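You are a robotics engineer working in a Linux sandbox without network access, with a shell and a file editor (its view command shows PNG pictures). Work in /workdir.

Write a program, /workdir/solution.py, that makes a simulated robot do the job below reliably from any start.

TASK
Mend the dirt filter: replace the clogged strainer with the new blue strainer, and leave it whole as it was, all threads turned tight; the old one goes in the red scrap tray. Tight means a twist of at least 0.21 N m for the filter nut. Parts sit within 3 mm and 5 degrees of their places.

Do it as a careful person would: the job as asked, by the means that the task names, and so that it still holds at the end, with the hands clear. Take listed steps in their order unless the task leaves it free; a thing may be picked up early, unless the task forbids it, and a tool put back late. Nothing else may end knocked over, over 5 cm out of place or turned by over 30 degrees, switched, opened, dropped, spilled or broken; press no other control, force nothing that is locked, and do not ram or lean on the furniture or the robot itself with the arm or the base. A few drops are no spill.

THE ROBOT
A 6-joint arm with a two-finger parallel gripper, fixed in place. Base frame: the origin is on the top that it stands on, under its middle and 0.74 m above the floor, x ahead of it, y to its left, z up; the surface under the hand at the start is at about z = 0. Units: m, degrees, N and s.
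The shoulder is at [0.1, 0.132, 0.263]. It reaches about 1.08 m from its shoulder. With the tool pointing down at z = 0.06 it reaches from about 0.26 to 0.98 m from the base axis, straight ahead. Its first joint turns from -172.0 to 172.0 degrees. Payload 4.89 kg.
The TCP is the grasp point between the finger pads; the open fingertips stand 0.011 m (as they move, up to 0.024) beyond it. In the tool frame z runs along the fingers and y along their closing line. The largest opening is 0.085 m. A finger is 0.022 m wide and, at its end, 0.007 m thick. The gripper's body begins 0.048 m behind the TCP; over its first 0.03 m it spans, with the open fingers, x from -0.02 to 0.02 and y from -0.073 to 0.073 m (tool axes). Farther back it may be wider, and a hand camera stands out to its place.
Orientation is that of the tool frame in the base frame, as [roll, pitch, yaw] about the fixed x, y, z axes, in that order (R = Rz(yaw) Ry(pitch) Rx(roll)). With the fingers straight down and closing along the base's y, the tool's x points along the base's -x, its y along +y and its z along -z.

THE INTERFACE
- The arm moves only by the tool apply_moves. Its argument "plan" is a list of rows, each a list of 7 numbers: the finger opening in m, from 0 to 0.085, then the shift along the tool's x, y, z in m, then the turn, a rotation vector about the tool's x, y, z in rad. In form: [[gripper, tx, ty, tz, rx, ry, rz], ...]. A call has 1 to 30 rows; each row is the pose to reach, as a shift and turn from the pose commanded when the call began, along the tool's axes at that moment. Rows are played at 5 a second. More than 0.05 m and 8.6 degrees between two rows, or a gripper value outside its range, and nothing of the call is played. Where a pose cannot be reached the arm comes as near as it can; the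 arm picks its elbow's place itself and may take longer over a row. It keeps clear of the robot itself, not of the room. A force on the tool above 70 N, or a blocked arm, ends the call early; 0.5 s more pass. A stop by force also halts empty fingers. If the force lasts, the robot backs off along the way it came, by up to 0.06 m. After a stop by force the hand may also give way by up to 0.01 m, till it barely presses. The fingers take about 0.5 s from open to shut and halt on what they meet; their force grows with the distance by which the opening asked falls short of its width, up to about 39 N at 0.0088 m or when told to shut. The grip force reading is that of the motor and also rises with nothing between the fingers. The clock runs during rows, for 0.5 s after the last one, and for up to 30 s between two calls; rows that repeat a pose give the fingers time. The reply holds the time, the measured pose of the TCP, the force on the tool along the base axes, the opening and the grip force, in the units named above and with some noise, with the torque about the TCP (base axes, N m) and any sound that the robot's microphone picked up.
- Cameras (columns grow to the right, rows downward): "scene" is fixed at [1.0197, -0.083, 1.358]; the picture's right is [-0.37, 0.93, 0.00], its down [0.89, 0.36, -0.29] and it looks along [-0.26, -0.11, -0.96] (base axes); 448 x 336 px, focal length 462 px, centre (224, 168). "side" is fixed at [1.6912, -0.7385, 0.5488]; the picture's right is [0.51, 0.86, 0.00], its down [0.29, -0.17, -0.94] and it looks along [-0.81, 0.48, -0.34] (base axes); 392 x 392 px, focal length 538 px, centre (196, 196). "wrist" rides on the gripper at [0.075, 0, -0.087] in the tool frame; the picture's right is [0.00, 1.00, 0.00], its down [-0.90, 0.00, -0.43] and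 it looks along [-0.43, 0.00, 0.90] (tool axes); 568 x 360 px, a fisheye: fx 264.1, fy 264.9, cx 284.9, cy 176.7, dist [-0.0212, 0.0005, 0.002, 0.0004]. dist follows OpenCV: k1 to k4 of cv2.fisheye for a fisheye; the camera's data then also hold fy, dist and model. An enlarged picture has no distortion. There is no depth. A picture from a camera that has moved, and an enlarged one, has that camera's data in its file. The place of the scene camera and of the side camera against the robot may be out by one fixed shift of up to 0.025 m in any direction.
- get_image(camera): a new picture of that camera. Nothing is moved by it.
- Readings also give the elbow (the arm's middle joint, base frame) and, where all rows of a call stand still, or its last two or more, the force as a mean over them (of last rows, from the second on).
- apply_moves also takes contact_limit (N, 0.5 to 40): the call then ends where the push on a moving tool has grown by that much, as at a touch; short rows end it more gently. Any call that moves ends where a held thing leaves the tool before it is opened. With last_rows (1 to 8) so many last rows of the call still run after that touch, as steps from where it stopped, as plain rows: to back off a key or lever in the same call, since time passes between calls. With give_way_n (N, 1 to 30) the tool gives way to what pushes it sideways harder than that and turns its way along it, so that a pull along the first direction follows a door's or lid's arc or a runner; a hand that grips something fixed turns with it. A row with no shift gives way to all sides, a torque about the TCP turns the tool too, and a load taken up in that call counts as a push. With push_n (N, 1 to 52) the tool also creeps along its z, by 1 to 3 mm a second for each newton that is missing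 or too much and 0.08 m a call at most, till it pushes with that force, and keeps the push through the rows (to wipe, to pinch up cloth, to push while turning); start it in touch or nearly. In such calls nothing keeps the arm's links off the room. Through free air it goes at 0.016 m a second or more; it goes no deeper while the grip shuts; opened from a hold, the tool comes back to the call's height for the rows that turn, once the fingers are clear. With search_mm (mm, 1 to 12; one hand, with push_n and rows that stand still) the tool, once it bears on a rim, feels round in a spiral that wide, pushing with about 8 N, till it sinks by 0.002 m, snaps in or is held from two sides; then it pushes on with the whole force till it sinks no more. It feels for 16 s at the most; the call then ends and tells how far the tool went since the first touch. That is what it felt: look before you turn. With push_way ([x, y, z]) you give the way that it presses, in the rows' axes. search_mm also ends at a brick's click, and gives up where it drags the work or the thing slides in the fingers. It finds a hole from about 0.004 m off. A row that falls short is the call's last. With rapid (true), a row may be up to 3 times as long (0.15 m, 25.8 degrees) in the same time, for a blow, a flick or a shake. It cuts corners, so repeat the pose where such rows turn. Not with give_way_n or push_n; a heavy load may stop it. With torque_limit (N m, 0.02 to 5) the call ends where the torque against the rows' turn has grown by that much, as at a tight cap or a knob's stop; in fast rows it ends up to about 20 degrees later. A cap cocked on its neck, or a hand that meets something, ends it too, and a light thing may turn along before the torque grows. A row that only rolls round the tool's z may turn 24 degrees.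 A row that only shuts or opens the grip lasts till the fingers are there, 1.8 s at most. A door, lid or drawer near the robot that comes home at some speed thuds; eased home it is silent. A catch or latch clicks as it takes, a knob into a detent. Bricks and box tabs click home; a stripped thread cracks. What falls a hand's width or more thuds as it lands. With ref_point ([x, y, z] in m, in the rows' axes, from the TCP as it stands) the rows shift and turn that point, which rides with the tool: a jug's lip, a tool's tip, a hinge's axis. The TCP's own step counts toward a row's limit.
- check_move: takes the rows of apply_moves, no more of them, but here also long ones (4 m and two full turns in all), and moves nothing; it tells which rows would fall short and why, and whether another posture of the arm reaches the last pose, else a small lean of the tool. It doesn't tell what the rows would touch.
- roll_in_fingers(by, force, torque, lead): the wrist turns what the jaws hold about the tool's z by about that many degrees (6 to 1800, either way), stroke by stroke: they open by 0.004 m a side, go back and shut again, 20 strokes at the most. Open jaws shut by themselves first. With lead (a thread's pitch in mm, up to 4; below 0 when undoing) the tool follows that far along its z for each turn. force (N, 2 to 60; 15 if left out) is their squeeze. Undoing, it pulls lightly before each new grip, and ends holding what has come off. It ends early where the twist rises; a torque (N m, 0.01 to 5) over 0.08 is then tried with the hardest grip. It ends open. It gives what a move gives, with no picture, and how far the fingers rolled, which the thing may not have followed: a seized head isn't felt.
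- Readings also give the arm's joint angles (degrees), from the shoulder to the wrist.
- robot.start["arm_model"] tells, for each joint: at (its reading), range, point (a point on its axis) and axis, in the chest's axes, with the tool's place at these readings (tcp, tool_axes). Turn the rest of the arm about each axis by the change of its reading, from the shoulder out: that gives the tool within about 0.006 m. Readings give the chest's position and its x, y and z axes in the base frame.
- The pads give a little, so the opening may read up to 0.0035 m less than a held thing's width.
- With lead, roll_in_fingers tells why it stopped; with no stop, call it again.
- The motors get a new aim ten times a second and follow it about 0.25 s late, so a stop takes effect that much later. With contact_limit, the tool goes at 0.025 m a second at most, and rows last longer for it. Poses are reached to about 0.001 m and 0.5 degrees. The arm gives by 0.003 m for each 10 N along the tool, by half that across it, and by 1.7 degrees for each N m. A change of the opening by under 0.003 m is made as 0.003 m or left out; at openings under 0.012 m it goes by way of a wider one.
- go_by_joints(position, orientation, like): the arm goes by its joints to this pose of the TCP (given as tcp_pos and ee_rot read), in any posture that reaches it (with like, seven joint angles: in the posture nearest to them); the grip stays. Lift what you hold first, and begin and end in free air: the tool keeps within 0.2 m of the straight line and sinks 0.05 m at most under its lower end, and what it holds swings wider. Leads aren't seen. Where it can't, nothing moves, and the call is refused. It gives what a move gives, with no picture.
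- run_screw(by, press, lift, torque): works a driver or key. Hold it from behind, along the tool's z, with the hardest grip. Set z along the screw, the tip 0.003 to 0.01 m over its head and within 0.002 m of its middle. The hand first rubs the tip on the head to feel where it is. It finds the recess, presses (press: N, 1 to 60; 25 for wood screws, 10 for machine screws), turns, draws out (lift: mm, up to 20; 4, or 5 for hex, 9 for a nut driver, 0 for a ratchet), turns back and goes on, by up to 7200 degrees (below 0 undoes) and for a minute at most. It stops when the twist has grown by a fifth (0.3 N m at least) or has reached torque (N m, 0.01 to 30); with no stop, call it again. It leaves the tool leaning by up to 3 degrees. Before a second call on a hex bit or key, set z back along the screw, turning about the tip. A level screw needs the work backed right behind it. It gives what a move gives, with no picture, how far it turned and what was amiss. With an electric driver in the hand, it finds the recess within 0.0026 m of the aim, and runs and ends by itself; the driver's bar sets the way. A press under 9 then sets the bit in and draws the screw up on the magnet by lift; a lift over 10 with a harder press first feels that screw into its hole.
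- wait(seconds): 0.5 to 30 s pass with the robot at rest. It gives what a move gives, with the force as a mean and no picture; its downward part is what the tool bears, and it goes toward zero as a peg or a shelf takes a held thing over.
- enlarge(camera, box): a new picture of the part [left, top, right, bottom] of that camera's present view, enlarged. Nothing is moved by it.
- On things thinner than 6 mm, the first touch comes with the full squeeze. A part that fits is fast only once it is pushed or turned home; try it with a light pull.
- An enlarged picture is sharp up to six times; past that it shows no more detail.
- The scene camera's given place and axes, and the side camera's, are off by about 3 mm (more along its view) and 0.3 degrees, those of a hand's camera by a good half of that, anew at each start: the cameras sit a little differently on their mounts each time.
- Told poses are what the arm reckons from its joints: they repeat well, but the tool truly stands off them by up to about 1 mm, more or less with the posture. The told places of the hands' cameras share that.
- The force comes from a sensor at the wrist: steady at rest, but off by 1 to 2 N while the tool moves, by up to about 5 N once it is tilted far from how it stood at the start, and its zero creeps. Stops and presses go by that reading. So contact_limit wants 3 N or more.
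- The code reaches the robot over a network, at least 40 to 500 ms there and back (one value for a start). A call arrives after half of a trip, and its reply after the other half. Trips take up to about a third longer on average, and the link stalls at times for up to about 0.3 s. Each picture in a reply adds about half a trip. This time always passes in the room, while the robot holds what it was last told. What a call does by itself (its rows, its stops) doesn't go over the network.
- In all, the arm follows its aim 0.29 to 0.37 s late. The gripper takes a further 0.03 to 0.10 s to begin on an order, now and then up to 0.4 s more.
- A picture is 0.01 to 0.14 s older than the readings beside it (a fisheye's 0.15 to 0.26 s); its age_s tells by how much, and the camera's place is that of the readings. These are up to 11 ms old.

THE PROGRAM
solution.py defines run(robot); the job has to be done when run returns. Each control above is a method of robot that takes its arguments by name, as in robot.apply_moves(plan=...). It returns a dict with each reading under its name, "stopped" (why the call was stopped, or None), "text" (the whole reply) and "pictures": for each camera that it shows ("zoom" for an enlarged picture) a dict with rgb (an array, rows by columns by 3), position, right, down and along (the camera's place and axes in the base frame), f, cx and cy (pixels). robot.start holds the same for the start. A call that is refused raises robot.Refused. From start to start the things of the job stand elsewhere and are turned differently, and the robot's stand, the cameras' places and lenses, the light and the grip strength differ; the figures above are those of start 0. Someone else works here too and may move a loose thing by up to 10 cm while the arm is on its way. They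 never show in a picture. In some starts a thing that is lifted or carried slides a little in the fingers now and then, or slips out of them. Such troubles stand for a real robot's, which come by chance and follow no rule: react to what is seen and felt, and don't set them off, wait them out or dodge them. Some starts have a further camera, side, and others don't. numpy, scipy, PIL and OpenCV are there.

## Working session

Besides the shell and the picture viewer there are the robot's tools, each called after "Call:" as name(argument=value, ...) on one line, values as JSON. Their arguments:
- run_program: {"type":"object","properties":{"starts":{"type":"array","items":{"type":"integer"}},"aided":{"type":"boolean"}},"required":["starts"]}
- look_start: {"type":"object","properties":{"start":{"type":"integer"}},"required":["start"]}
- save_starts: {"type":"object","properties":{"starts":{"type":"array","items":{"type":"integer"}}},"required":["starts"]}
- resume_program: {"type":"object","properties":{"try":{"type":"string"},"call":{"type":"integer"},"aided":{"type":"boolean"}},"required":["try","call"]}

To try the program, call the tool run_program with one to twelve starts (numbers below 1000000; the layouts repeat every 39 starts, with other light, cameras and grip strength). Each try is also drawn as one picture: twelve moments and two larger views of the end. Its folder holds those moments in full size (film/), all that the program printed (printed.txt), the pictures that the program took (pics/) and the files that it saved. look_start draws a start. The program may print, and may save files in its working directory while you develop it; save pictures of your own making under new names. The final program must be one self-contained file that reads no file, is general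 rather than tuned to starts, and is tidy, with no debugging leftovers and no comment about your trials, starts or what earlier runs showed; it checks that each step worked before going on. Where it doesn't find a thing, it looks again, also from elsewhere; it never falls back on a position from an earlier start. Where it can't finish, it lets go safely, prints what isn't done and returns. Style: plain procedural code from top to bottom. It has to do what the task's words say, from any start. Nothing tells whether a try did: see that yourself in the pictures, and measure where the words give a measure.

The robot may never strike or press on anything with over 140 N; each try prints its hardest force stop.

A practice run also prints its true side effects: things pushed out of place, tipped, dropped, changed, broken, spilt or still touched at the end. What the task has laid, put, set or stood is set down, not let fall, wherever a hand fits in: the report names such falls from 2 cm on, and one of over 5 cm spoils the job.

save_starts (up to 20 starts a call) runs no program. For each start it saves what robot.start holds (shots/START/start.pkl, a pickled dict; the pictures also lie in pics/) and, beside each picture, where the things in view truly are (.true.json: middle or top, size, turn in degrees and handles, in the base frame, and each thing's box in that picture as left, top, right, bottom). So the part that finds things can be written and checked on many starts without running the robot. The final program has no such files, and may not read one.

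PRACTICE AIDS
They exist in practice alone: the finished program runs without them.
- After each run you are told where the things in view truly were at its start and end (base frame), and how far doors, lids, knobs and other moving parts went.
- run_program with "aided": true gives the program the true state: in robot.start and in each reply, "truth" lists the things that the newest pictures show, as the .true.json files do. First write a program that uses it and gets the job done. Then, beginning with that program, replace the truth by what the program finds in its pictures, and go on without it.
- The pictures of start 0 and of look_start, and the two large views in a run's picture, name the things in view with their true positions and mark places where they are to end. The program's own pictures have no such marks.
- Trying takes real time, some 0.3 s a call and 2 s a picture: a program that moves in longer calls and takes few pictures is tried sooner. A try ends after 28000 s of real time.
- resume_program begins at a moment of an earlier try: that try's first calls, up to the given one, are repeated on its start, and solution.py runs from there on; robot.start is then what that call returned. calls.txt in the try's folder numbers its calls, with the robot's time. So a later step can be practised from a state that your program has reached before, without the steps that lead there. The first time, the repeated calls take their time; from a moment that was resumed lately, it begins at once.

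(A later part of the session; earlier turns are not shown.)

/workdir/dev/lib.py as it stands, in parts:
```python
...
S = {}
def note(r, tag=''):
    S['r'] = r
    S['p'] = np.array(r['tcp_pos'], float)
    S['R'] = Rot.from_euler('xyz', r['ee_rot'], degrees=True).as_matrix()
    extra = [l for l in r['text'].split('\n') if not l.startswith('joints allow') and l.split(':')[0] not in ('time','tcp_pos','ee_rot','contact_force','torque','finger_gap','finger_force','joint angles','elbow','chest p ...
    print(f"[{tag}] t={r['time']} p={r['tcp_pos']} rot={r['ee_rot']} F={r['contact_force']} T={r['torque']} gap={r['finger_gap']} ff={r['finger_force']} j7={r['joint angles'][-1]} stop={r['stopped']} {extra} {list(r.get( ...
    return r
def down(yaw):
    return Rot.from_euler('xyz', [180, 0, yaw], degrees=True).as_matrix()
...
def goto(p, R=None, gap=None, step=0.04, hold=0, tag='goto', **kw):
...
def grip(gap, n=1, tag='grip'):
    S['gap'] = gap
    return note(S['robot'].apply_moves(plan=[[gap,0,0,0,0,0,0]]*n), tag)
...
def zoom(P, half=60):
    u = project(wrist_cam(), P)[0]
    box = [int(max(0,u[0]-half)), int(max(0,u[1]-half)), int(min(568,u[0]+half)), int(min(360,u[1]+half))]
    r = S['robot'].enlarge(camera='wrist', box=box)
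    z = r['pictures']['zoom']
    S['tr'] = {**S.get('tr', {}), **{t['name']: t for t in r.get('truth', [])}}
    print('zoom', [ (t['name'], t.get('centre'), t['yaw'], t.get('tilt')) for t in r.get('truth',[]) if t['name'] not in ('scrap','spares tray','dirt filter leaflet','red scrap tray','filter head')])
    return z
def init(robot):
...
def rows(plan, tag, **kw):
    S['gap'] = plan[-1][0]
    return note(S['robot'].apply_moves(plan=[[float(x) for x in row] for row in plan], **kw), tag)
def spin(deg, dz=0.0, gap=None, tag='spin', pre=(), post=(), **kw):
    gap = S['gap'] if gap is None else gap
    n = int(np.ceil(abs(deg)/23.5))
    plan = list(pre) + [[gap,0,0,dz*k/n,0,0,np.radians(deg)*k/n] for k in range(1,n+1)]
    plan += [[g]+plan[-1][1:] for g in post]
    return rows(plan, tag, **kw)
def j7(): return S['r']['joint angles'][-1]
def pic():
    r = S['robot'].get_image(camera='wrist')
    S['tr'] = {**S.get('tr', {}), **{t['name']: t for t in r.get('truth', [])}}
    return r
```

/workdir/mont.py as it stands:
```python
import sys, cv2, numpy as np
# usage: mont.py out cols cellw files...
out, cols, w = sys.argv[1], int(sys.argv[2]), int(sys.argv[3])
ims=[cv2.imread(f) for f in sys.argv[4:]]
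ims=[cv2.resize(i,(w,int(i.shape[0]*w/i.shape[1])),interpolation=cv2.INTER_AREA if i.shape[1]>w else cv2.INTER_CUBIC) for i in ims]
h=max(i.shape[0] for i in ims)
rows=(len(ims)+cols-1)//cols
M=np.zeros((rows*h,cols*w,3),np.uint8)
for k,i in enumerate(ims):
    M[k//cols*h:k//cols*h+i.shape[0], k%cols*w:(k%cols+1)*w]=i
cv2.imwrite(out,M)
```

```bash
cd /workdir; cut -c1-260 $(ls -d runs/* | tail -1)/printed.txt
```

```text
[start] t=0.0 p=[0.5388, -0.0054, 0.3291] rot=[-180.0, 0.0, 180.0] F=[0.0, 0.0, 0.0] T=[-0.01, 0.0, 0.0] gap=0.0851 ff=0.0 j7=-16.9 stop=None [] ['scene', 'wrist', 'side']
[goto] t=2.0 p=[0.6398, -0.105, 0.19] rot=[179.9, -0.1, -179.9] F=[-0.1, 0.6, 0.8] T=[-0.1, 0.01, 0.03] gap=0.0452 ff=0.0 j7=-23.5 stop=None [] []
[spin] t=4.5 p=[0.6398, -0.105, 0.1898] rot=[-179.9, 0.1, -3.6] F=[-0.1, 0.1, 0.6] T=[-0.03, 0.02, 0.0] gap=0.0452 ff=0.1 j7=160.1 stop=None [] []
[goto] t=5.9 p=[0.6389, -0.1053, 0.148] rot=[-179.9, 0.1, -3.5] F=[-0.3, 0.5, 1.0] T=[-0.05, -0.02, 0.01] gap=0.0452 ff=0.1 j7=160.0 stop=None [] []
[grip] t=7.1 p=[0.6389, -0.1049, 0.1481] rot=[179.8, -0.1, -3.4] F=[0.4, 0.8, 1.5] T=[-0.33, 0.09, 0.13] gap=0.0317 ff=38.9 j7=160.0 stop=None ['mean force: [0.05, 0.72, 1.37]'] []
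[undo] t=11.1 p=[0.6389, -0.1048, 0.1491] rot=[179.9, 0.0, -43.4] F=[0.1, -0.3, -3.1] T=[-0.03, -0.02, 0.0] gap=0.0297 ff=32.4 j7=-160.0 stop=None ['mean force: [0.39, -0.28, -2.49]'] []
[open] t=12.6 p=[0.639, -0.1048, 0.1491] rot=[179.9, 0.0, -43.4] F=[0.0, 0.7, 0.4] T=[-0.07, 0.0, 0.01] gap=0.0422 ff=0.0 j7=-160.0 stop=None [] []
[back] t=16.2 p=[0.6389, -0.1048, 0.1495] rot=[180.0, -0.1, -3.4] F=[1.3, 0.4, 0.6] T=[-0.06, 0.18, -0.02] gap=0.0429 ff=0.0 j7=160.0 stop=None [] []
[grip] t=17.6 p=[0.6389, -0.105, 0.1499] rot=[179.9, -0.1, -3.4] F=[0.6, -0.1, 0.5] T=[-0.04, 0.08, -0.01] gap=0.0297 ff=18.1 j7=160.0 stop=None ['mean force: [0.76, -0.32, 0.63]'] []
[undo] t=21.6 p=[0.639, -0.105, 0.1509] rot=[-179.8, 0.0, -43.6] F=[-0.6, -0.2, -2.0] T=[-0.01, -0.07, -0.02] gap=0.0297 ff=18.5 j7=-159.9 stop=None ['mean force: [-0.35, -0.25, -2.08]'] []
[open] t=23.1 p=[0.639, -0.105, 0.1509] rot=[-179.8, 0.0, -43.6] F=[0.2, 0.4, 0.5] T=[-0.05, 0.02, -0.01] gap=0.0419 ff=0.1 j7=-159.9 stop=None [] []
[back] t=26.7 p=[0.639, -0.105, 0.1507] rot=[179.7, 0.1, -3.3] F=[0.0, 0.6, 0.3] T=[-0.08, 0.0, -0.01] gap=0.0419 ff=0.1 j7=160.0 stop=None [] []
zoom [('blue strainer', [0.399, 0.005, 0.027], 137.0, 0), ('filter bowl', [0.639, -0.105, 0.08], 170.0, 0), ('seal collar', [0.639, -0.105, 0.119], 170.0, 0), ('filter nut', [0.639, -0.105, 0.133], 69.0, 0)]
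[grip] t=28.4 p=[0.639, -0.1051, 0.1508] rot=[179.7, 0.1, -3.3] F=[-0.3, 0.8, 0.3] T=[-0.1, -0.02, 0.01] gap=0.0297 ff=18.4 j7=159.9 stop=None ['mean force: [-0.19, 0.64, 0.65]'] []
[undo] t=32.4 p=[0.6391, -0.1051, 0.1521] rot=[180.0, 0.0, -43.4] F=[-0.5, -0.2, -2.6] T=[-0.01, -0.02, -0.03] gap=0.0297 ff=18.5 j7=-160.0 stop=None ['mean force: [-0.41, 0.05, -2.4]'] []
[open] t=33.9 p=[0.6391, -0.1051, 0.1521] rot=[180.0, 0.0, -43.4] F=[-0.4, -0.3, 0.1] T=[0.04, -0.07, -0.01] gap=0.0419 ff=0.0 j7=-160.0 stop=None [] []
[back] t=37.5 p=[0.6391, -0.1051, 0.1518] rot=[179.9, 0.1, -3.3] F=[-0.3, -0.2, 0.1] T=[0.02, -0.05, -0.02] gap=0.0419 ff=0.1 j7=159.9 stop=None [] []
[grip] t=38.9 p=[0.6391, -0.1052, 0.1519] rot=[179.9, 0.1, -3.3] F=[-0.2, -0.6, -0.1] T=[0.1, -0.01, -0.04] gap=0.0297 ff=17.8 j7=160.0 stop=None ['mean force: [-0.16, -0.33, 0.03]'] []
[undo] t=42.9 p=[0.639, -0.1049, 0.1533] rot=[-180.0, 0.0, -43.6] F=[-0.6, -0.4, -2.1] T=[0.04, -0.03, -0.06] gap=0.0297 ff=17.9 j7=-159.8 stop=None ['mean force: [-0.49, 0.02, -2.18]'] []
[open] t=44.4 p=[0.639, -0.1049, 0.1533] rot=[180.0, 0.0, -43.1] F=[0.3, -0.1, 0.8] T=[0.01, 0.05, -0.02] gap=0.0419 ff=0.1 j7=-160.3 stop=None [] []
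[back] t=48.0 p=[0.639, -0.1049, 0.153] rot=[179.8, -0.1, -3.7] F=[-0.3, 0.1, 0.5] T=[-0.01, -0.05, -0.02] gap=0.0419 ff=0.0 j7=160.3 stop=None [] []
[grip] t=49.4 p=[0.639, -0.1049, 0.1532] rot=[179.8, -0.2, -3.8] F=[-0.4, -0.1, 0.5] T=[0.01, -0.04, -0.01] gap=0.0297 ff=18.3 j7=160.4 stop=None ['mean force: [-0.68, -0.08, 0.72]'] []
[undo] t=53.5 p=[0.6392, -0.1051, 0.1541] rot=[-179.9, 0.0, -43.6] F=[0.4, 0.5, -2.1] T=[-0.07, 0.08, -0.05] gap=0.0297 ff=18.6 j7=-159.9 stop=None ['mean force: [0.57, 0.16, -2.17]'] []
[open] t=54.9 p=[0.6393, -0.1051, 0.1542] rot=[-179.9, 0.0, -43.6] F=[0.2, 0.7, 0.7] T=[-0.09, 0.04, -0.02] gap=0.0419 ff=0.1 j7=-159.9 stop=None [] []
[back] t=58.5 p=[0.6393, -0.105, 0.1539] rot=[179.8, -0.2, -3.5] F=[0.0, -0.1, 0.3] T=[0.02, 0.0, -0.02] gap=0.0419 ff=0.0 j7=160.2 stop=None [] []
zoom [('blue strainer', [0.399, 0.005, 0.027], 137.0, 0), ('filter bowl', [0.639, -0.105, 0.08], 170.0, 0), ('seal collar', [0.639, -0.105, 0.119], 170.0, 0), ('filter nut', [0.639, -0.105, 0.136], -67.0, 0)]
[grip] t=60.2 p=[0.6393, -0.105, 0.1542] rot=[179.8, -0.2, -3.5] F=[0.1, -0.5, 0.4] T=[0.08, 0.02, -0.04] gap=0.0297 ff=17.8 j7=160.1 stop=None ['mean force: [-0.03, -0.23, 0.63]'] []
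[undo] t=64.2 p=[0.6393, -0.1051, 0.1552] rot=[180.0, 0.0, -43.6] F=[0.3, -0.5, -2.8] T=[0.08, 0.02, -0.02] gap=0.0297 ff=18.1 j7=-159.8 stop=None ['mean force: [0.38, -0.45, -2.6]'] []
[open] t=65.6 p=[0.6393, -0.1051, 0.1553] rot=[180.0, 0.0, -43.7] F=[-0.2, -0.5, 0.3] T=[0.09, 0.0, 0.0] gap=0.0419 ff=0.1 j7=-159.8 stop=None [] []
[back] t=69.3 p=[0.6394, -0.1052, 0.1552] rot=[179.9, -0.3, -3.3] F=[-0.2, -0.6, -0.4] T=[0.11, -0.01, -0.03] gap=0.0419 ff=0.0 j7=159.9 stop=None [] []
[grip] t=70.7 p=[0.6394, -0.105, 0.1551] rot=[-180.0, -0.3, -3.3] F=[2.9, 0.7, -0.4] T=[0.09, -0.01, -0.04] gap=0.0297 ff=17.8 j7=159.9 stop=None ['mean force: [1.32, 0.46, -0.38]'] []
[undo] t=74.7 p=[0.6392, -0.1053, 0.1574] rot=[180.0, 0.0, -43.4] F=[0.8, 0.3, -0.3] T=[-0.01, 0.13, -0.01] gap=0.0297 ff=18.0 j7=-160.0 stop=None ['mean force: [0.47, -0.08, -0.42]'] []
zoom [('blue strainer', [0.399, 0.005, 0.027], 137.0, 0), ('filter bowl', [0.639, -0.105, 0.08], 170.0, 0), ('seal collar', [0.639, -0.105, 0.119], 170.0, 0), ('filter nut', [0.639, -0.105, 0.14], -156.0, 0)]
[goto] t=76.0 p=[0.6387, -0.1051, 0.1902] rot=[180.0, 0.0, -43.5] F=[0.0, -0.3, -0.2] T=[0.04, 0.01, -0.02] gap=0.0297 ff=18.3 j7=-160.0 stop=None [] []
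[spin] t=78.0 p=[0.6387, -0.1052, 0.1902] rot=[-179.8, 0.1, -179.6] F=[0.3, 0.1, -0.4] T=[0.0, 0.04, -0.01] gap=0.0297 ff=18.1 j7=-23.8 stop=None [] []
zoom [('blue strainer', [0.399, 0.005, 0.027], 137.0, 0), ('filter bowl', [0.639, -0.105, 0.08], 170.0, 0), ('seal collar', [0.639, -0.105, 0.119], 170.0, 0), ('filter nut', [0.639, -0.105, 0.173], 67.0, 0)]
```

```bash
cd /workdir; cat > dev/e4.py <<'EOF'
def run(robot):
    init(robot)
    c = np.array([0.6392, -0.105]); R0 = down(180)
    u = np.array([0.69,-0.72]); v = np.array([0.72,0.69])
    spot = dict(nut=c+0.15*u+0.10*v, collar=c+0.17*u, washer=c+0.25*u+0.02*v, bowl=c+0.24*u+0.12*v)
    S['gap'] = 0.028
    def setdown(xy, ztcp, opening):
        goto([*xy, S['p'][2]], R0)
        goto([*xy, ztcp+0.008], R0)
        goto([*xy, ztcp-0.006], R0, contact_limit=4, step=0.003, tag='touch')
        zoom(S['p']-[0,0,0.02], 70)
        grip(opening)
        goto([*xy, S['p'][2]+0.05], R0)
        zoom([*xy, S['p'][2]-0.06], 70)
        goto([*xy, 0.2], R0)
    setdown(spot['nut'], 0.148-0.123, 0.05)
    goto([*c, 0.18], R0, 0.04); zoom([*c,0.123])
    goto([*c, 0.1405], R0, step=0.02); grip(0.021); zoom([*c,0.123])
    goto([*c, 0.175], R0); zoom(S['p']-[0,0,0.02], 70)
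    setdown(spot['collar'], 0.1405-0.114, 0.04)
    goto([*c, 0.17], R0, 0.075); zoom([*c,0.114], 80)
    goto([*c, 0.11], R0, step=0.02); grip(0.05); zoom([*c,0.114], 90)
    goto([*c, 0.13], R0, step=0.01)
    goto([*c, 0.215], R0); zoom(S['p'], 90); pic()
    setdown(spot['bowl'], 0.11-0.046, 0.075)
    goto([*c, 0.16], R0, 0.05); zoom([*c,0.10], 70); pic()
    print(S['tr'])
EOF
cat dev/lib.py dev/e4.py > solution.py
```

```text
(no output)
```

Call:
resume_program(try="006_start0", call=35, aided=true)

```text
start 0: the program ran to its end; ended at 125 s after 44 calls; force stops 0; side effects: none; picture: runs/007_start0/film.png
truly, at the start (base frame, m): filter head middle [0.639, -0.105, 0.066], turned 170.0 degrees; blue strainer middle [0.399, 0.005, 0.027], turned 137.0 degrees; filter bowl middle [0.639, -0.105, 0.08], turned 170.0 degrees; seal collar middle [0.639, -0.105, 0.118], turned 170.0 degrees; filter nut middle [0.639, -0.105, 0.131], turned 170.0 degrees; scrap top [0.847, -0.398, 0.004], turned 134.0 degrees; spares tray middle [0.399, 0.005, 0.007], turned 137.0 degrees; dirt filter leaflet middle [0.301, -0.273, 0.133], turned 128.0 degrees
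truly, at the end (base frame, m): filter head middle [0.639, -0.105, 0.066], turned 170.0 degrees; blue strainer middle [0.399, 0.005, 0.027], turned 137.0 degrees; ring magnet middle [0.639, -0.105, 0.098], turned 170.0 degrees; filter bowl middle [0.891, -0.195, 0.034], turned 169.0 degrees; seal collar middle [0.756, -0.228, 0.005], turned 170.0 degrees; filter nut middle [0.815, -0.144, 0.008], turned 67.0 degrees; clogged strainer middle [0.639, -0.105, 0.069], turned 170.0 degrees; scrap top [0.847, -0.398, 0.004], turned 134.0 degrees; spares tray middle [0.399, 0.005, 0.007], turned 137.0 degrees; dirt filter leaflet middle [0.301, -0.273, 0.133], turned 128.0 degrees; red scrap tray middle [0.847, -0.398, 0.015], turned 134.0 degrees
 [] []
[goto] t=124.9 p=[0.6392, -0.1044, 0.16] rot=[180.0, 0.1, 179.7] F=[0.5, 0.2, 0.1] T=[-0.01, 0.08, -0.03] gap=0.0505 ff=0.1 j7=-23.1 stop=None [] []
zoom [('blue strainer', [0.399, 0.005, 0.027], 137.0, 0), ('ring magnet', [0.639, -0.105, 0.098], 170.0, 0), ('filter bowl', [0.891, -0.195, 0.034], 169.0, 0), ('seal collar', [0.756, -0.228, 0.005], 170.0, 0), ('filter nut', [0.815, -0.144, 0.008], 67.0, 0), ('clogged strainer', [0.639, -0.105, 0.069], 170.0, 0)]
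{'filter head': {'name': 'filter head', 'centre': [0.639, -0.105, 0.066], 'size': [0.19, 0.1, 0.132], 'yaw': 170.0, 'tilt': 0, 'foot_top_z': [0.0, 0.132]}, 'blue strainer': {'name': 'blue strainer', 'centre': [0.399, 0.005, 0.027], 'size': [0.036, 0.036, 0.046], 'yaw': 137.0, 'tilt': 0, 'foot_top_z': [0.004, 0.05]}, 'filter bowl': {'name': 'filter bowl', 'centre': [0.891, -0.195, 0.034], 'size': [0.055, 0.055, 0.068], 'yaw': 169.0, 'tilt': 0, 'foot_top_z': [0.0, 0.068]}, 'seal collar': {'name': 'seal collar', 'centre': [0.756, -0.228, 0.005], 'size': [0.025, 0.025, 0.009], 'yaw': 170.0, 'tilt': 0, 'foot_top_z': [0.0, 0.009]}, 'filter nut': {'name': 'filter nut', 'centre': [0.815, -0.144, 0.008], 'size': [0.032, 0.032, 0.016], 'yaw': 67.0, 'tilt': 0, 'foot_top_z': [0.0, 0.016]}, 'scrap': {'name': 'scrap', 'top': [0.847, -0.398, 0.004], 'size': [0.134, 0.114], 'yaw': 134.0}, 'red scrap tray': {'name': 'red scrap tray', 'centre': [0.847, -0.398, 0.015], 'size': [0.14, 0.12, 0.03], 'yaw': 134.0, 'tilt': 0, 'foot_top_z': [0.0, 0.03]}, 'long felt board': {'name': 'long felt board', 'centre': [0.645, -0.419, -0.176], 'size': [0.52, 0.09, 0.008], 'yaw': 134.0, 'tilt': 0, 'foot_top_z': [-0.18, -0.172]}, 'side rail': {'name': 'side rail', 'centre': [0.626, -0.438, -0.16], 'size': [0.5, 0.016, 0.024], 'yaw': 134.0, 'tilt': 0, 'foot_top_z': [-0.172, -0.148]}, 'spares tray': {'name': 'spares tray', 'centre': [0.399, 0.005, 0.007], 'size': [0.12, 0.11, 0.014], 'yaw': 137.0, 'tilt': 0, 'foot_top_z': [0.0, 0.014]}, 'dirt filter leaflet': {'name': 'dirt filter leaflet', 'centre': [0.301, -0.273, 0.133], 'size': [0.42, 0.193, 0.265], 'yaw': 128.0, 'tilt': 0, 'foot_top_z': [0.0, 0.265]}, 'ring magnet': {'name': 'ring magnet', 'centre': [0.639, -0.105, 0.098], 'size': [0.036, 0.036, 0.012],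 'yaw': 170.0, 'tilt': 0, 'foot_top_z': [0.092, 0.104]}, 'clogged strainer': {'name': 'clogged strainer', 'centre': [0.639, -0.105, 0.069], 'size': [0.036, 0.036, 0.046], 'yaw': 170.0, 'tilt': 0, 'foot_top_z': [0.046, 0.092]}}
```

```bash
cd /workdir; R=$(ls -d runs/* | tail -1); cut -c1-200 $R/printed.txt | grep -v "^\[goto"; tail -1 $R/printed.txt; python3 mont.py /tmp/a.png 4 400 $R/pics/*zoom.png
```

```text
[start] t=78.0 p=[0.6388, -0.105, 0.1904] rot=[-179.8, 0.1, -179.6] F=[0.3, 0.1, -0.4] T=[0.0, 0.04, -0.01] gap=0.0297 ff=18.4 j7=-23.8 stop=None [] []
[touch] t=83.6 p=[0.8152, -0.1443, 0.0257] rot=[180.0, 0.0, 179.8] F=[0.1, -0.1, 0.7] T=[0.0, -0.05, 0.03] gap=0.0297 ff=18.4 j7=-20.7 stop=stopped in row 5: the force on the tool changed by as much a
zoom [('blue strainer', [0.399, 0.005, 0.027], 137.0, 0), ('filter bowl', [0.639, -0.105, 0.08], 170.0, 0), ('seal collar', [0.639, -0.105, 0.119], 170.0, 0), ('filter nut', [0.815, -0.144, 0.008], 67
[grip] t=85.1 p=[0.8151, -0.1442, 0.0257] rot=[-180.0, 0.0, -179.7] F=[0.4, 0.1, 0.9] T=[0.0, 0.06, 0.01] gap=0.0502 ff=0.0 j7=-21.2 stop=None ['mean force: [0.1, 0.18, 0.73]'] []
zoom [('blue strainer', [0.399, 0.005, 0.027], 137.0, 0), ('filter bowl', [0.639, -0.105, 0.08], 170.0, 0), ('seal collar', [0.639, -0.105, 0.119], 170.0, 0), ('filter nut', [0.815, -0.144, 0.008], 67
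zoom [('blue strainer', [0.399, 0.005, 0.027], 137.0, 0), ('filter bowl', [0.639, -0.105, 0.08], 170.0, 0), ('seal collar', [0.639, -0.105, 0.119], 170.0, 0), ('filter nut', [0.815, -0.144, 0.008], 67
[grip] t=92.7 p=[0.6392, -0.1048, 0.1408] rot=[179.7, -0.3, 179.8] F=[-0.1, -0.2, 0.2] T=[0.05, -0.02, 0.01] gap=0.0244 ff=19.1 j7=-23.3 stop=None ['mean force: [0.22, -0.24, 0.71]'] []
zoom [('blue strainer', [0.399, 0.005, 0.027], 137.0, 0), ('filter bowl', [0.639, -0.105, 0.08], 170.0, 0), ('seal collar', [0.639, -0.105, 0.119], 170.0, 0), ('filter nut', [0.815, -0.144, 0.008], 67
zoom [('blue strainer', [0.399, 0.005, 0.027], 137.0, 0), ('ring magnet', [0.639, -0.105, 0.098], 170.0, 0), ('filter bowl', [0.639, -0.105, 0.08], 170.0, 0), ('seal collar', [0.639, -0.105, 0.152], 1
[touch] t=99.5 p=[0.7562, -0.2275, 0.0267] rot=[-179.8, 0.0, 179.9] F=[-0.1, -0.6, 0.9] T=[0.08, -0.04, 0.01] gap=0.0244 ff=19.0 j7=-28.5 stop=stopped in row 5: the force on the tool changed by as muc
zoom [('blue strainer', [0.399, 0.005, 0.027], 137.0, 0), ('filter bowl', [0.639, -0.105, 0.08], 170.0, 0), ('seal collar', [0.756, -0.228, 0.005], 170.0, 0), ('filter nut', [0.815, -0.144, 0.008], 67
[grip] t=101.0 p=[0.7561, -0.2274, 0.0267] rot=[-179.8, 0.0, 179.9] F=[-0.3, -0.8, 0.7] T=[0.13, -0.07, 0.04] gap=0.0396 ff=0.0 j7=-28.5 stop=None ['mean force: [-0.4, -0.56, 0.77]'] []
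zoom [('blue strainer', [0.399, 0.005, 0.027], 137.0, 0), ('filter bowl', [0.639, -0.105, 0.08], 170.0, 0), ('seal collar', [0.756, -0.228, 0.005], 170.0, 0), ('filter nut', [0.815, -0.144, 0.008], 67
zoom [('blue strainer', [0.399, 0.005, 0.027], 137.0, 0), ('ring magnet', [0.639, -0.105, 0.098], 170.0, 0), ('filter bowl', [0.639, -0.105, 0.08], 170.0, 0), ('seal collar', [0.756, -0.228, 0.005], 1
[grip] t=109.0 p=[0.6395, -0.1051, 0.1099] rot=[179.8, -0.1, 179.9] F=[-0.1, -0.3, 0.9] T=[0.06, -0.04, 0.0] gap=0.0541 ff=18.9 j7=-23.4 stop=None ['mean force: [-0.23, -0.33, 1.01]'] []
zoom [('blue strainer', [0.399, 0.005, 0.027], 137.0, 0), ('filter bowl', [0.639, -0.105, 0.08], 169.0, 0), ('seal collar', [0.756, -0.228, 0.005], 170.0, 0), ('filter nut', [0.815, -0.144, 0.008], 67
zoom [('blue strainer', [0.399, 0.005, 0.027], 137.0, 0), ('filter bowl', [0.639, -0.105, 0.185], 169.0, 0), ('seal collar', [0.756, -0.228, 0.005], 170.0, 0), ('filter nut', [0.815, -0.144, 0.008], 6
[touch] t=118.3 p=[0.8918, -0.1948, 0.0637] rot=[-180.0, 0.4, -179.7] F=[-0.1, 0.3, 1.0] T=[-0.04, -0.04, -0.01] gap=0.0541 ff=18.2 j7=-22.5 stop=stopped in row 5: the force on the tool changed by as 
zoom [('blue strainer', [0.399, 0.005, 0.027], 137.0, 0), ('ring magnet', [0.639, -0.105, 0.098], 170.0, 0), ('filter bowl', [0.891, -0.195, 0.034], 170.0, 0), ('seal collar', [0.756, -0.228, 0.005], 
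[grip] t=119.8 p=[0.8918, -0.1948, 0.0636] rot=[-179.8, -0.1, -179.7] F=[-0.5, 0.5, 1.1] T=[-0.07, -0.08, -0.01] gap=0.0756 ff=0.1 j7=-22.4 stop=None ['mean force: [-0.68, 0.3, 0.77]'] []
zoom [('blue strainer', [0.399, 0.005, 0.027], 137.0, 0), ('ring magnet', [0.639, -0.105, 0.098], 170.0, 0), ('filter bowl', [0.891, -0.195, 0.034], 169.0, 0), ('seal collar', [0.756, -0.228, 0.005], 
zoom [('blue strainer', [0.399, 0.005, 0.027], 137.0, 0), ('ring magnet', [0.639, -0.105, 0.098], 170.0, 0), ('filter bowl', [0.891, -0.195, 0.034], 169.0, 0), ('seal collar', [0.756, -0.228, 0.005], 
{'filter head': {'name': 'filter head', 'centre': [0.639, -0.105, 0.066], 'size': [0.19, 0.1, 0.132], 'yaw': 170.0, 'tilt': 0, 'foot_top_z': [0.0, 0.132]}, 'blue strainer': {'name': 'blue strainer', '
{'filter head': {'name': 'filter head', 'centre': [0.639, -0.105, 0.066], 'size': [0.19, 0.1, 0.132], 'yaw': 170.0, 'tilt': 0, 'foot_top_z': [0.0, 0.132]}, 'blue strainer': {'name': 'blue strainer', 'centre': [0.399, 0.005, 0.027], 'size': [0.036, 0.036, 0.046], 'yaw': 137.0, 'tilt': 0, 'foot_top_z': [0.004, 0.05]}, 'filter bowl': {'name': 'filter bowl', 'centre': [0.891, -0.195, 0.034], 'size': [0.055, 0.055, 0.068], 'yaw': 169.0, 'tilt': 0, 'foot_top_z': [0.0, 0.068]}, 'seal collar': {'name': 'seal collar', 'centre': [0.756, -0.228, 0.005], 'size': [0.025, 0.025, 0.009], 'yaw': 170.0, 'tilt': 0, 'foot_top_z': [0.0, 0.009]}, 'filter nut': {'name': 'filter nut', 'centre': [0.815, -0.144, 0.008], 'size': [0.032, 0.032, 0.016], 'yaw': 67.0, 'tilt': 0, 'foot_top_z': [0.0, 0.016]}, 'scrap': {'name': 'scrap', 'top': [0.847, -0.398, 0.004], 'size': [0.134, 0.114], 'yaw': 134.0}, 'red scrap tray': {'name': 'red scrap tray', 'centre': [0.847, -0.398, 0.015], 'size': [0.14, 0.12, 0.03], 'yaw': 134.0, 'tilt':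 0, 'foot_top_z': [0.0, 0.03]}, 'long felt board': {'name': 'long felt board', 'centre': [0.645, -0.419, -0.176], 'size': [0.52, 0.09, 0.008], 'yaw': 134.0, 'tilt': 0, 'foot_top_z': [-0.18, -0.172]}, 'side rail': {'name': 'side rail', 'centre': [0.626, -0.438, -0.16], 'size': [0.5, 0.016, 0.024], 'yaw': 134.0, 'tilt': 0, 'foot_top_z': [-0.172, -0.148]}, 'spares tray': {'name': 'spares tray', 'centre': [0.399, 0.005, 0.007], 'size': [0.12, 0.11, 0.014], 'yaw': 137.0, 'tilt': 0, 'foot_top_z': [0.0, 0.014]}, 'dirt filter leaflet': {'name': 'dirt filter leaflet', 'centre': [0.301, -0.273, 0.133], 'size': [0.42, 0.193, 0.265], 'yaw': 128.0, 'tilt': 0, 'foot_top_z': [0.0, 0.265]}, 'ring magnet': {'name': 'ring magnet', 'centre': [0.639, -0.105, 0.098], 'size': [0.036, 0.036, 0.012], 'yaw': 170.0, 'tilt': 0, 'foot_top_z': [0.092, 0.104]}, 'clogged strainer': {'name': 'clogged strainer', 'centre': [0.639, -0.105, 0.069], 'size': [0.036, 0.036, 0.046], 'yaw': 170.0, 'tilt': 0, 'foot_top_z': [0.046, 0.092]}}
```

View /tmp/a.png

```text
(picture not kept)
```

```bash
cd /workdir; tail -2 runs/007_start0/calls.txt
python3 - <<'EOF'
s=open('/workdir/dev/lib.py').read()
s=s.replace("""print('zoom', [ (t['name'], t.get('centre'), t['yaw'], t.get('tilt')) for t in r.get('truth',[]) if t['name'] not in ('scrap','spares tray','dirt filter leaflet','red scrap tray','filter head')])""",
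"""new = [(t['name'], t.get('centre'), t['yaw'], t.get('tilt')) for t in r.get('truth',[])]
    print('zoom', [t for t in new if t not in S.get('seen', []) and t[0] not in ('scrap','spares tray','dirt filter leaflet','red scrap tray','filter head')]); S['seen'] = S.get('seen', []) + new""")
s=s.replace("stop={r['stopped']} {extra} {list(r.get('pictures',{}))}","{[e[:60] for e in extra]}")
open('/workdir/dev/lib.py','w').write(s)
EOF
cat > dev/e5.py <<'EOF'
def run(robot):
    init(robot)
    c = np.array([0.6392, -0.105]); R0 = down(180)
    u = np.array([0.69,-0.72]); v = np.array([0.72,0.69])
    spot = dict(nut=[0.8152,-0.1443], collar=[0.7562,-0.2275], washer=c+0.25*u+0.02*v, bowl=[0.8918,-0.1948])
    S['gap'] = 0.05
    def setdown(xy, ztcp, opening):
        goto([*xy, S['p'][2]], R0)
        goto([*xy, ztcp+0.006], R0)
        goto([*xy, ztcp-0.006], R0, contact_limit=4, step=0.003, tag='touch')
        grip(opening)
        goto([*xy, S['p'][2]+0.05], R0)
        zoom([*xy, S['p'][2]-0.06], 70)
    def pick(xy, z, opening, shut, up):
        goto([*xy, 0.2], R0, opening); goto([*xy, z+0.05], R0); zoom([*xy, z-0.01], 70)
        goto([*xy, z], R0, step=0.02); grip(shut); goto([*xy, up], R0); zoom(S['p']-[0,0,0.012], 80)
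    def fit(z_enter, z_home, opening):
        goto([*c, S['p'][2]], R0); goto([*c, z_enter+0.004], R0); goto([*c, z_enter+0.004], R0); zoom(S['p']-[0,0,0.02], 80)
        r = goto([*c, z_home-0.005], R0, contact_limit=5, step=0.005, tag='fit')
        zoom(S['p']-[0,0,0.02], 80)
        if opening:
            grip(opening); goto([*c, 0.17], R0); zoom([*c, z_home-0.012], 70)
    goto([*c, 0.118], R0, step=0.02); grip(0.032); goto([*c, 0.175], R0, tag='lift'); zoom(S['p']-[0,0,0.012], 80)
    setdown(spot['washer'], 0.118-0.092, 0.05)
    pick(c, 0.095, 0.052, 0.032, 0.2)
    setdown([0.847,-0.398], 0.095-0.046+0.004, 0.05); pic()
    goto([0.847,-0.398,0.2], R0); goto([*c, 0.2], R0); zoom([*c, 0.09], 70); goto([*c, 0.16], R0); zoom([*c, 0.132], 40); goto([*c, 0.2], R0)
    pick([0.399,0.005], 0.053, 0.055, 0.032, 0.2)
    fit(0.095+0.086, 0.095, 0.052)
    pick(spot['washer'], 0.026, 0.05, 0.032, 0.2)
    fit(0.026+0.132, 0.118, 0.05)
    pick(spot['bowl'], 0.064, 0.075, 0.05, 0.215)
    fit(0.064+0.132, 0.11, 0.075)
    pick(spot['collar'], 0.0265, 0.04, 0.021, 0.19)
    fit(0.0265+0.132, 0.1405, 0.04)
    pick(spot['nut'], 0.025, 0.046, 0.028, 0.19)
    goto([*c, 0.19], R0); spin(-160-j7())
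    goto([*c, 0.162]); goto([*c, 0.162]);  zoom(S['p']-[0,0,0.02], 80)
    goto([*c, 0.15], contact_limit=4, step=0.003, tag='nut touch'); zoom(S['p']-[0,0,0.02], 80)
    for k in range(6):
        if k: grip(0.028)
        r = spin(320, dz=0.0011+0.001, tag='do', post=[S['gap']]*2, torque_limit=0.15)
        zoom(S['p']-[0,0,0.02], 80)
        if r['stopped']: break
        rows([[S['gap'],0,0,-0.001,0,0,0],[0.042,0,0,-0.001,0,0,0]], 'open')
        spin(-160-j7(), tag='back')
EOF
cat dev/lib.py dev/e5.py > solution.py
```

```text
78 125.0 s enlarge
79 125.3 s get_image
```

Call:
resume_program(try="007_start0", call=77, aided=true)

```text
start 0: the program ran to its end; ended at 321 s after 138 calls; force stops 0; side effects: none; picture: runs/008_start0/film.png
truly, at the start (base frame, m): filter head middle [0.639, -0.105, 0.066], turned 170.0 degrees; blue strainer middle [0.399, 0.005, 0.027], turned 137.0 degrees; filter bowl middle [0.639, -0.105, 0.08], turned 170.0 degrees; seal collar middle [0.639, -0.105, 0.118], turned 170.0 degrees; filter nut middle [0.639, -0.105, 0.131], turned 170.0 degrees; scrap top [0.847, -0.398, 0.004], turned 134.0 degrees; spares tray middle [0.399, 0.005, 0.007], turned 137.0 degrees; dirt filter leaflet middle [0.301, -0.273, 0.133], turned 128.0 degrees
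truly, at the end (base frame, m): filter head middle [0.639, -0.105, 0.066], turned 170.0 degrees; blue strainer middle [0.639, -0.104, 0.069], turned 134.0 degrees; filter bowl middle [0.639, -0.105, 0.08], turned 169.0 degrees; seal collar middle [0.639, -0.105, 0.119], turned 164.0 degrees; filter nut middle [0.639, -0.105, 0.132], turned 109.0 degrees; clogged strainer middle [0.848, -0.398, 0.027], turned 168.0 degrees; scrap top [0.847, -0.398, 0.004], turned 134.0 degrees; spares tray middle [0.399, 0.005, 0.007], turned 137.0 degrees; dirt filter leaflet middle [0.301, -0.273, 0.133], turned 128.0 degrees; red scrap tray middle [0.847, -0.398, 0.015], turned 134.0 degrees
2] rot=[-179.9, -0.1, -3.9] F=[-0.5, 0.4, 2.4] T=[-0.01, 0.03, 0.0] gap=0.0297 ff=18.1 j7=160.4 ['mean force: [-0.48, 0.24, 2.48]']
zoom [('filter nut', [0.639, -0.105, 0.135], -26.0, 0)]
[open] t=285.1 p=[0.6389, -0.1052, 0.1525] rot=[-179.9, -0.1, -3.6] F=[-0.1, 0.6, -0.1] T=[-0.1, 0.01, -0.02] gap=0.0419 ff=0.0 j7=160.2 []
[back] t=288.8 p=[0.6391, -0.105, 0.1522] rot=[-179.9, -0.1, -43.5] F=[-0.3, 0.4, 0.5] T=[-0.05, -0.03, -0.02] gap=0.0419 ff=0.1 j7=-159.9 []
[grip] t=290.2 p=[0.639, -0.1052, 0.1523] rot=[-179.8, -0.2, -43.5] F=[-0.7, -0.2, 0.7] T=[0.04, -0.09, 0.0] gap=0.0297 ff=18.2 j7=-160.0 ['mean force: [-0.43, 0.02, 0.54]']
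[do] t=294.3 p=[0.639, -0.1051, 0.1511] rot=[-179.9, 0.1, -3.7] F=[-0.6, 0.6, 4.0] T=[-0.09, 0.01, 0.03] gap=0.0297 ff=18.4 j7=160.2 ['mean force: [-0.84, 0.33, 3.35]']
zoom [('filter nut', [0.639, -0.105, 0.134], 19.0, 0)]
[open] t=295.9 p=[0.6391, -0.1051, 0.1511] rot=[-179.9, 0.1, -3.7] F=[0.1, 0.3, 1.1] T=[-0.04, 0.01, -0.01] gap=0.0419 ff=0.0 j7=160.2 []
[back] t=299.6 p=[0.6392, -0.105, 0.151] rot=[179.9, 0.1, -43.4] F=[-0.4, -0.4, 0.0] T=[0.08, -0.04, 0.02] gap=0.0419 ff=0.1 j7=-160.0 []
[grip] t=301.0 p=[0.6392, -0.1051, 0.1511] rot=[179.9, 0.1, -43.4] F=[0.1, 0.0, 0.1] T=[0.03, 0.03, 0.01] gap=0.0297 ff=18.0 j7=-160.1 ['mean force: [-0.27, -0.19, 0.34]']
[do] t=305.0 p=[0.6394, -0.105, 0.1498] rot=[179.9, 0.1, -3.6] F=[-0.8, -0.3, 3.1] T=[0.08, 0.0, 0.04] gap=0.0297 ff=18.2 j7=160.2 ['mean force: [-0.87, -0.29, 3.15]']
zoom [('filter nut', [0.639, -0.105, 0.133], 64.0, 0)]
[open] t=306.9 p=[0.6394, -0.105, 0.1497] rot=[179.9, 0.1, -3.1] F=[-0.5, -0.5, 0.4] T=[0.09, -0.06, 0.0] gap=0.0419 ff=0.1 j7=159.7 []
[back] t=310.6 p=[0.6395, -0.1049, 0.1497] rot=[-179.9, 0.1, -43.5] F=[-1.1, -0.2, -0.6] T=[0.04, -0.13, -0.01] gap=0.0419 ff=0.1 j7=-160.0 []
[grip] t=312.0 p=[0.6394, -0.1051, 0.1499] rot=[-179.9, 0.1, -43.4] F=[-0.6, 0.3, -0.2] T=[-0.05, -0.06, -0.01] gap=0.0297 ff=18.3 j7=-160.1 ['mean force: [-1.01, -0.26, -0.29]']
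[do] t=316.0 p=[0.6392, -0.1052, 0.1488] rot=[-179.9, 0.1, -3.8] F=[-0.7, -0.1, 3.0] T=[0.03, 0.04, 0.03] gap=0.0297 ff=18.0 j7=160.3 ['mean force: [-0.76, -0.18, 2.81]']
zoom [('filter nut', [0.639, -0.105, 0.132], 109.0, 0)]
[open] t=317.6 p=[0.6393, -0.1052, 0.1488] rot=[-179.9, 0.1, -3.3] F=[0.0, 0.1, -0.1] T=[-0.01, 0.0, 0.01] gap=0.0419 ff=0.0 j7=159.8 []
[back] t=321.3 p=[0.6394, -0.1051, 0.1486] rot=[179.9, 0.2, -43.9] F=[-0.1, 0.1, 0.5] T=[-0.01, -0.02, 0.0] gap=0.0419 ff=0.0 j7=-159.5 []
```

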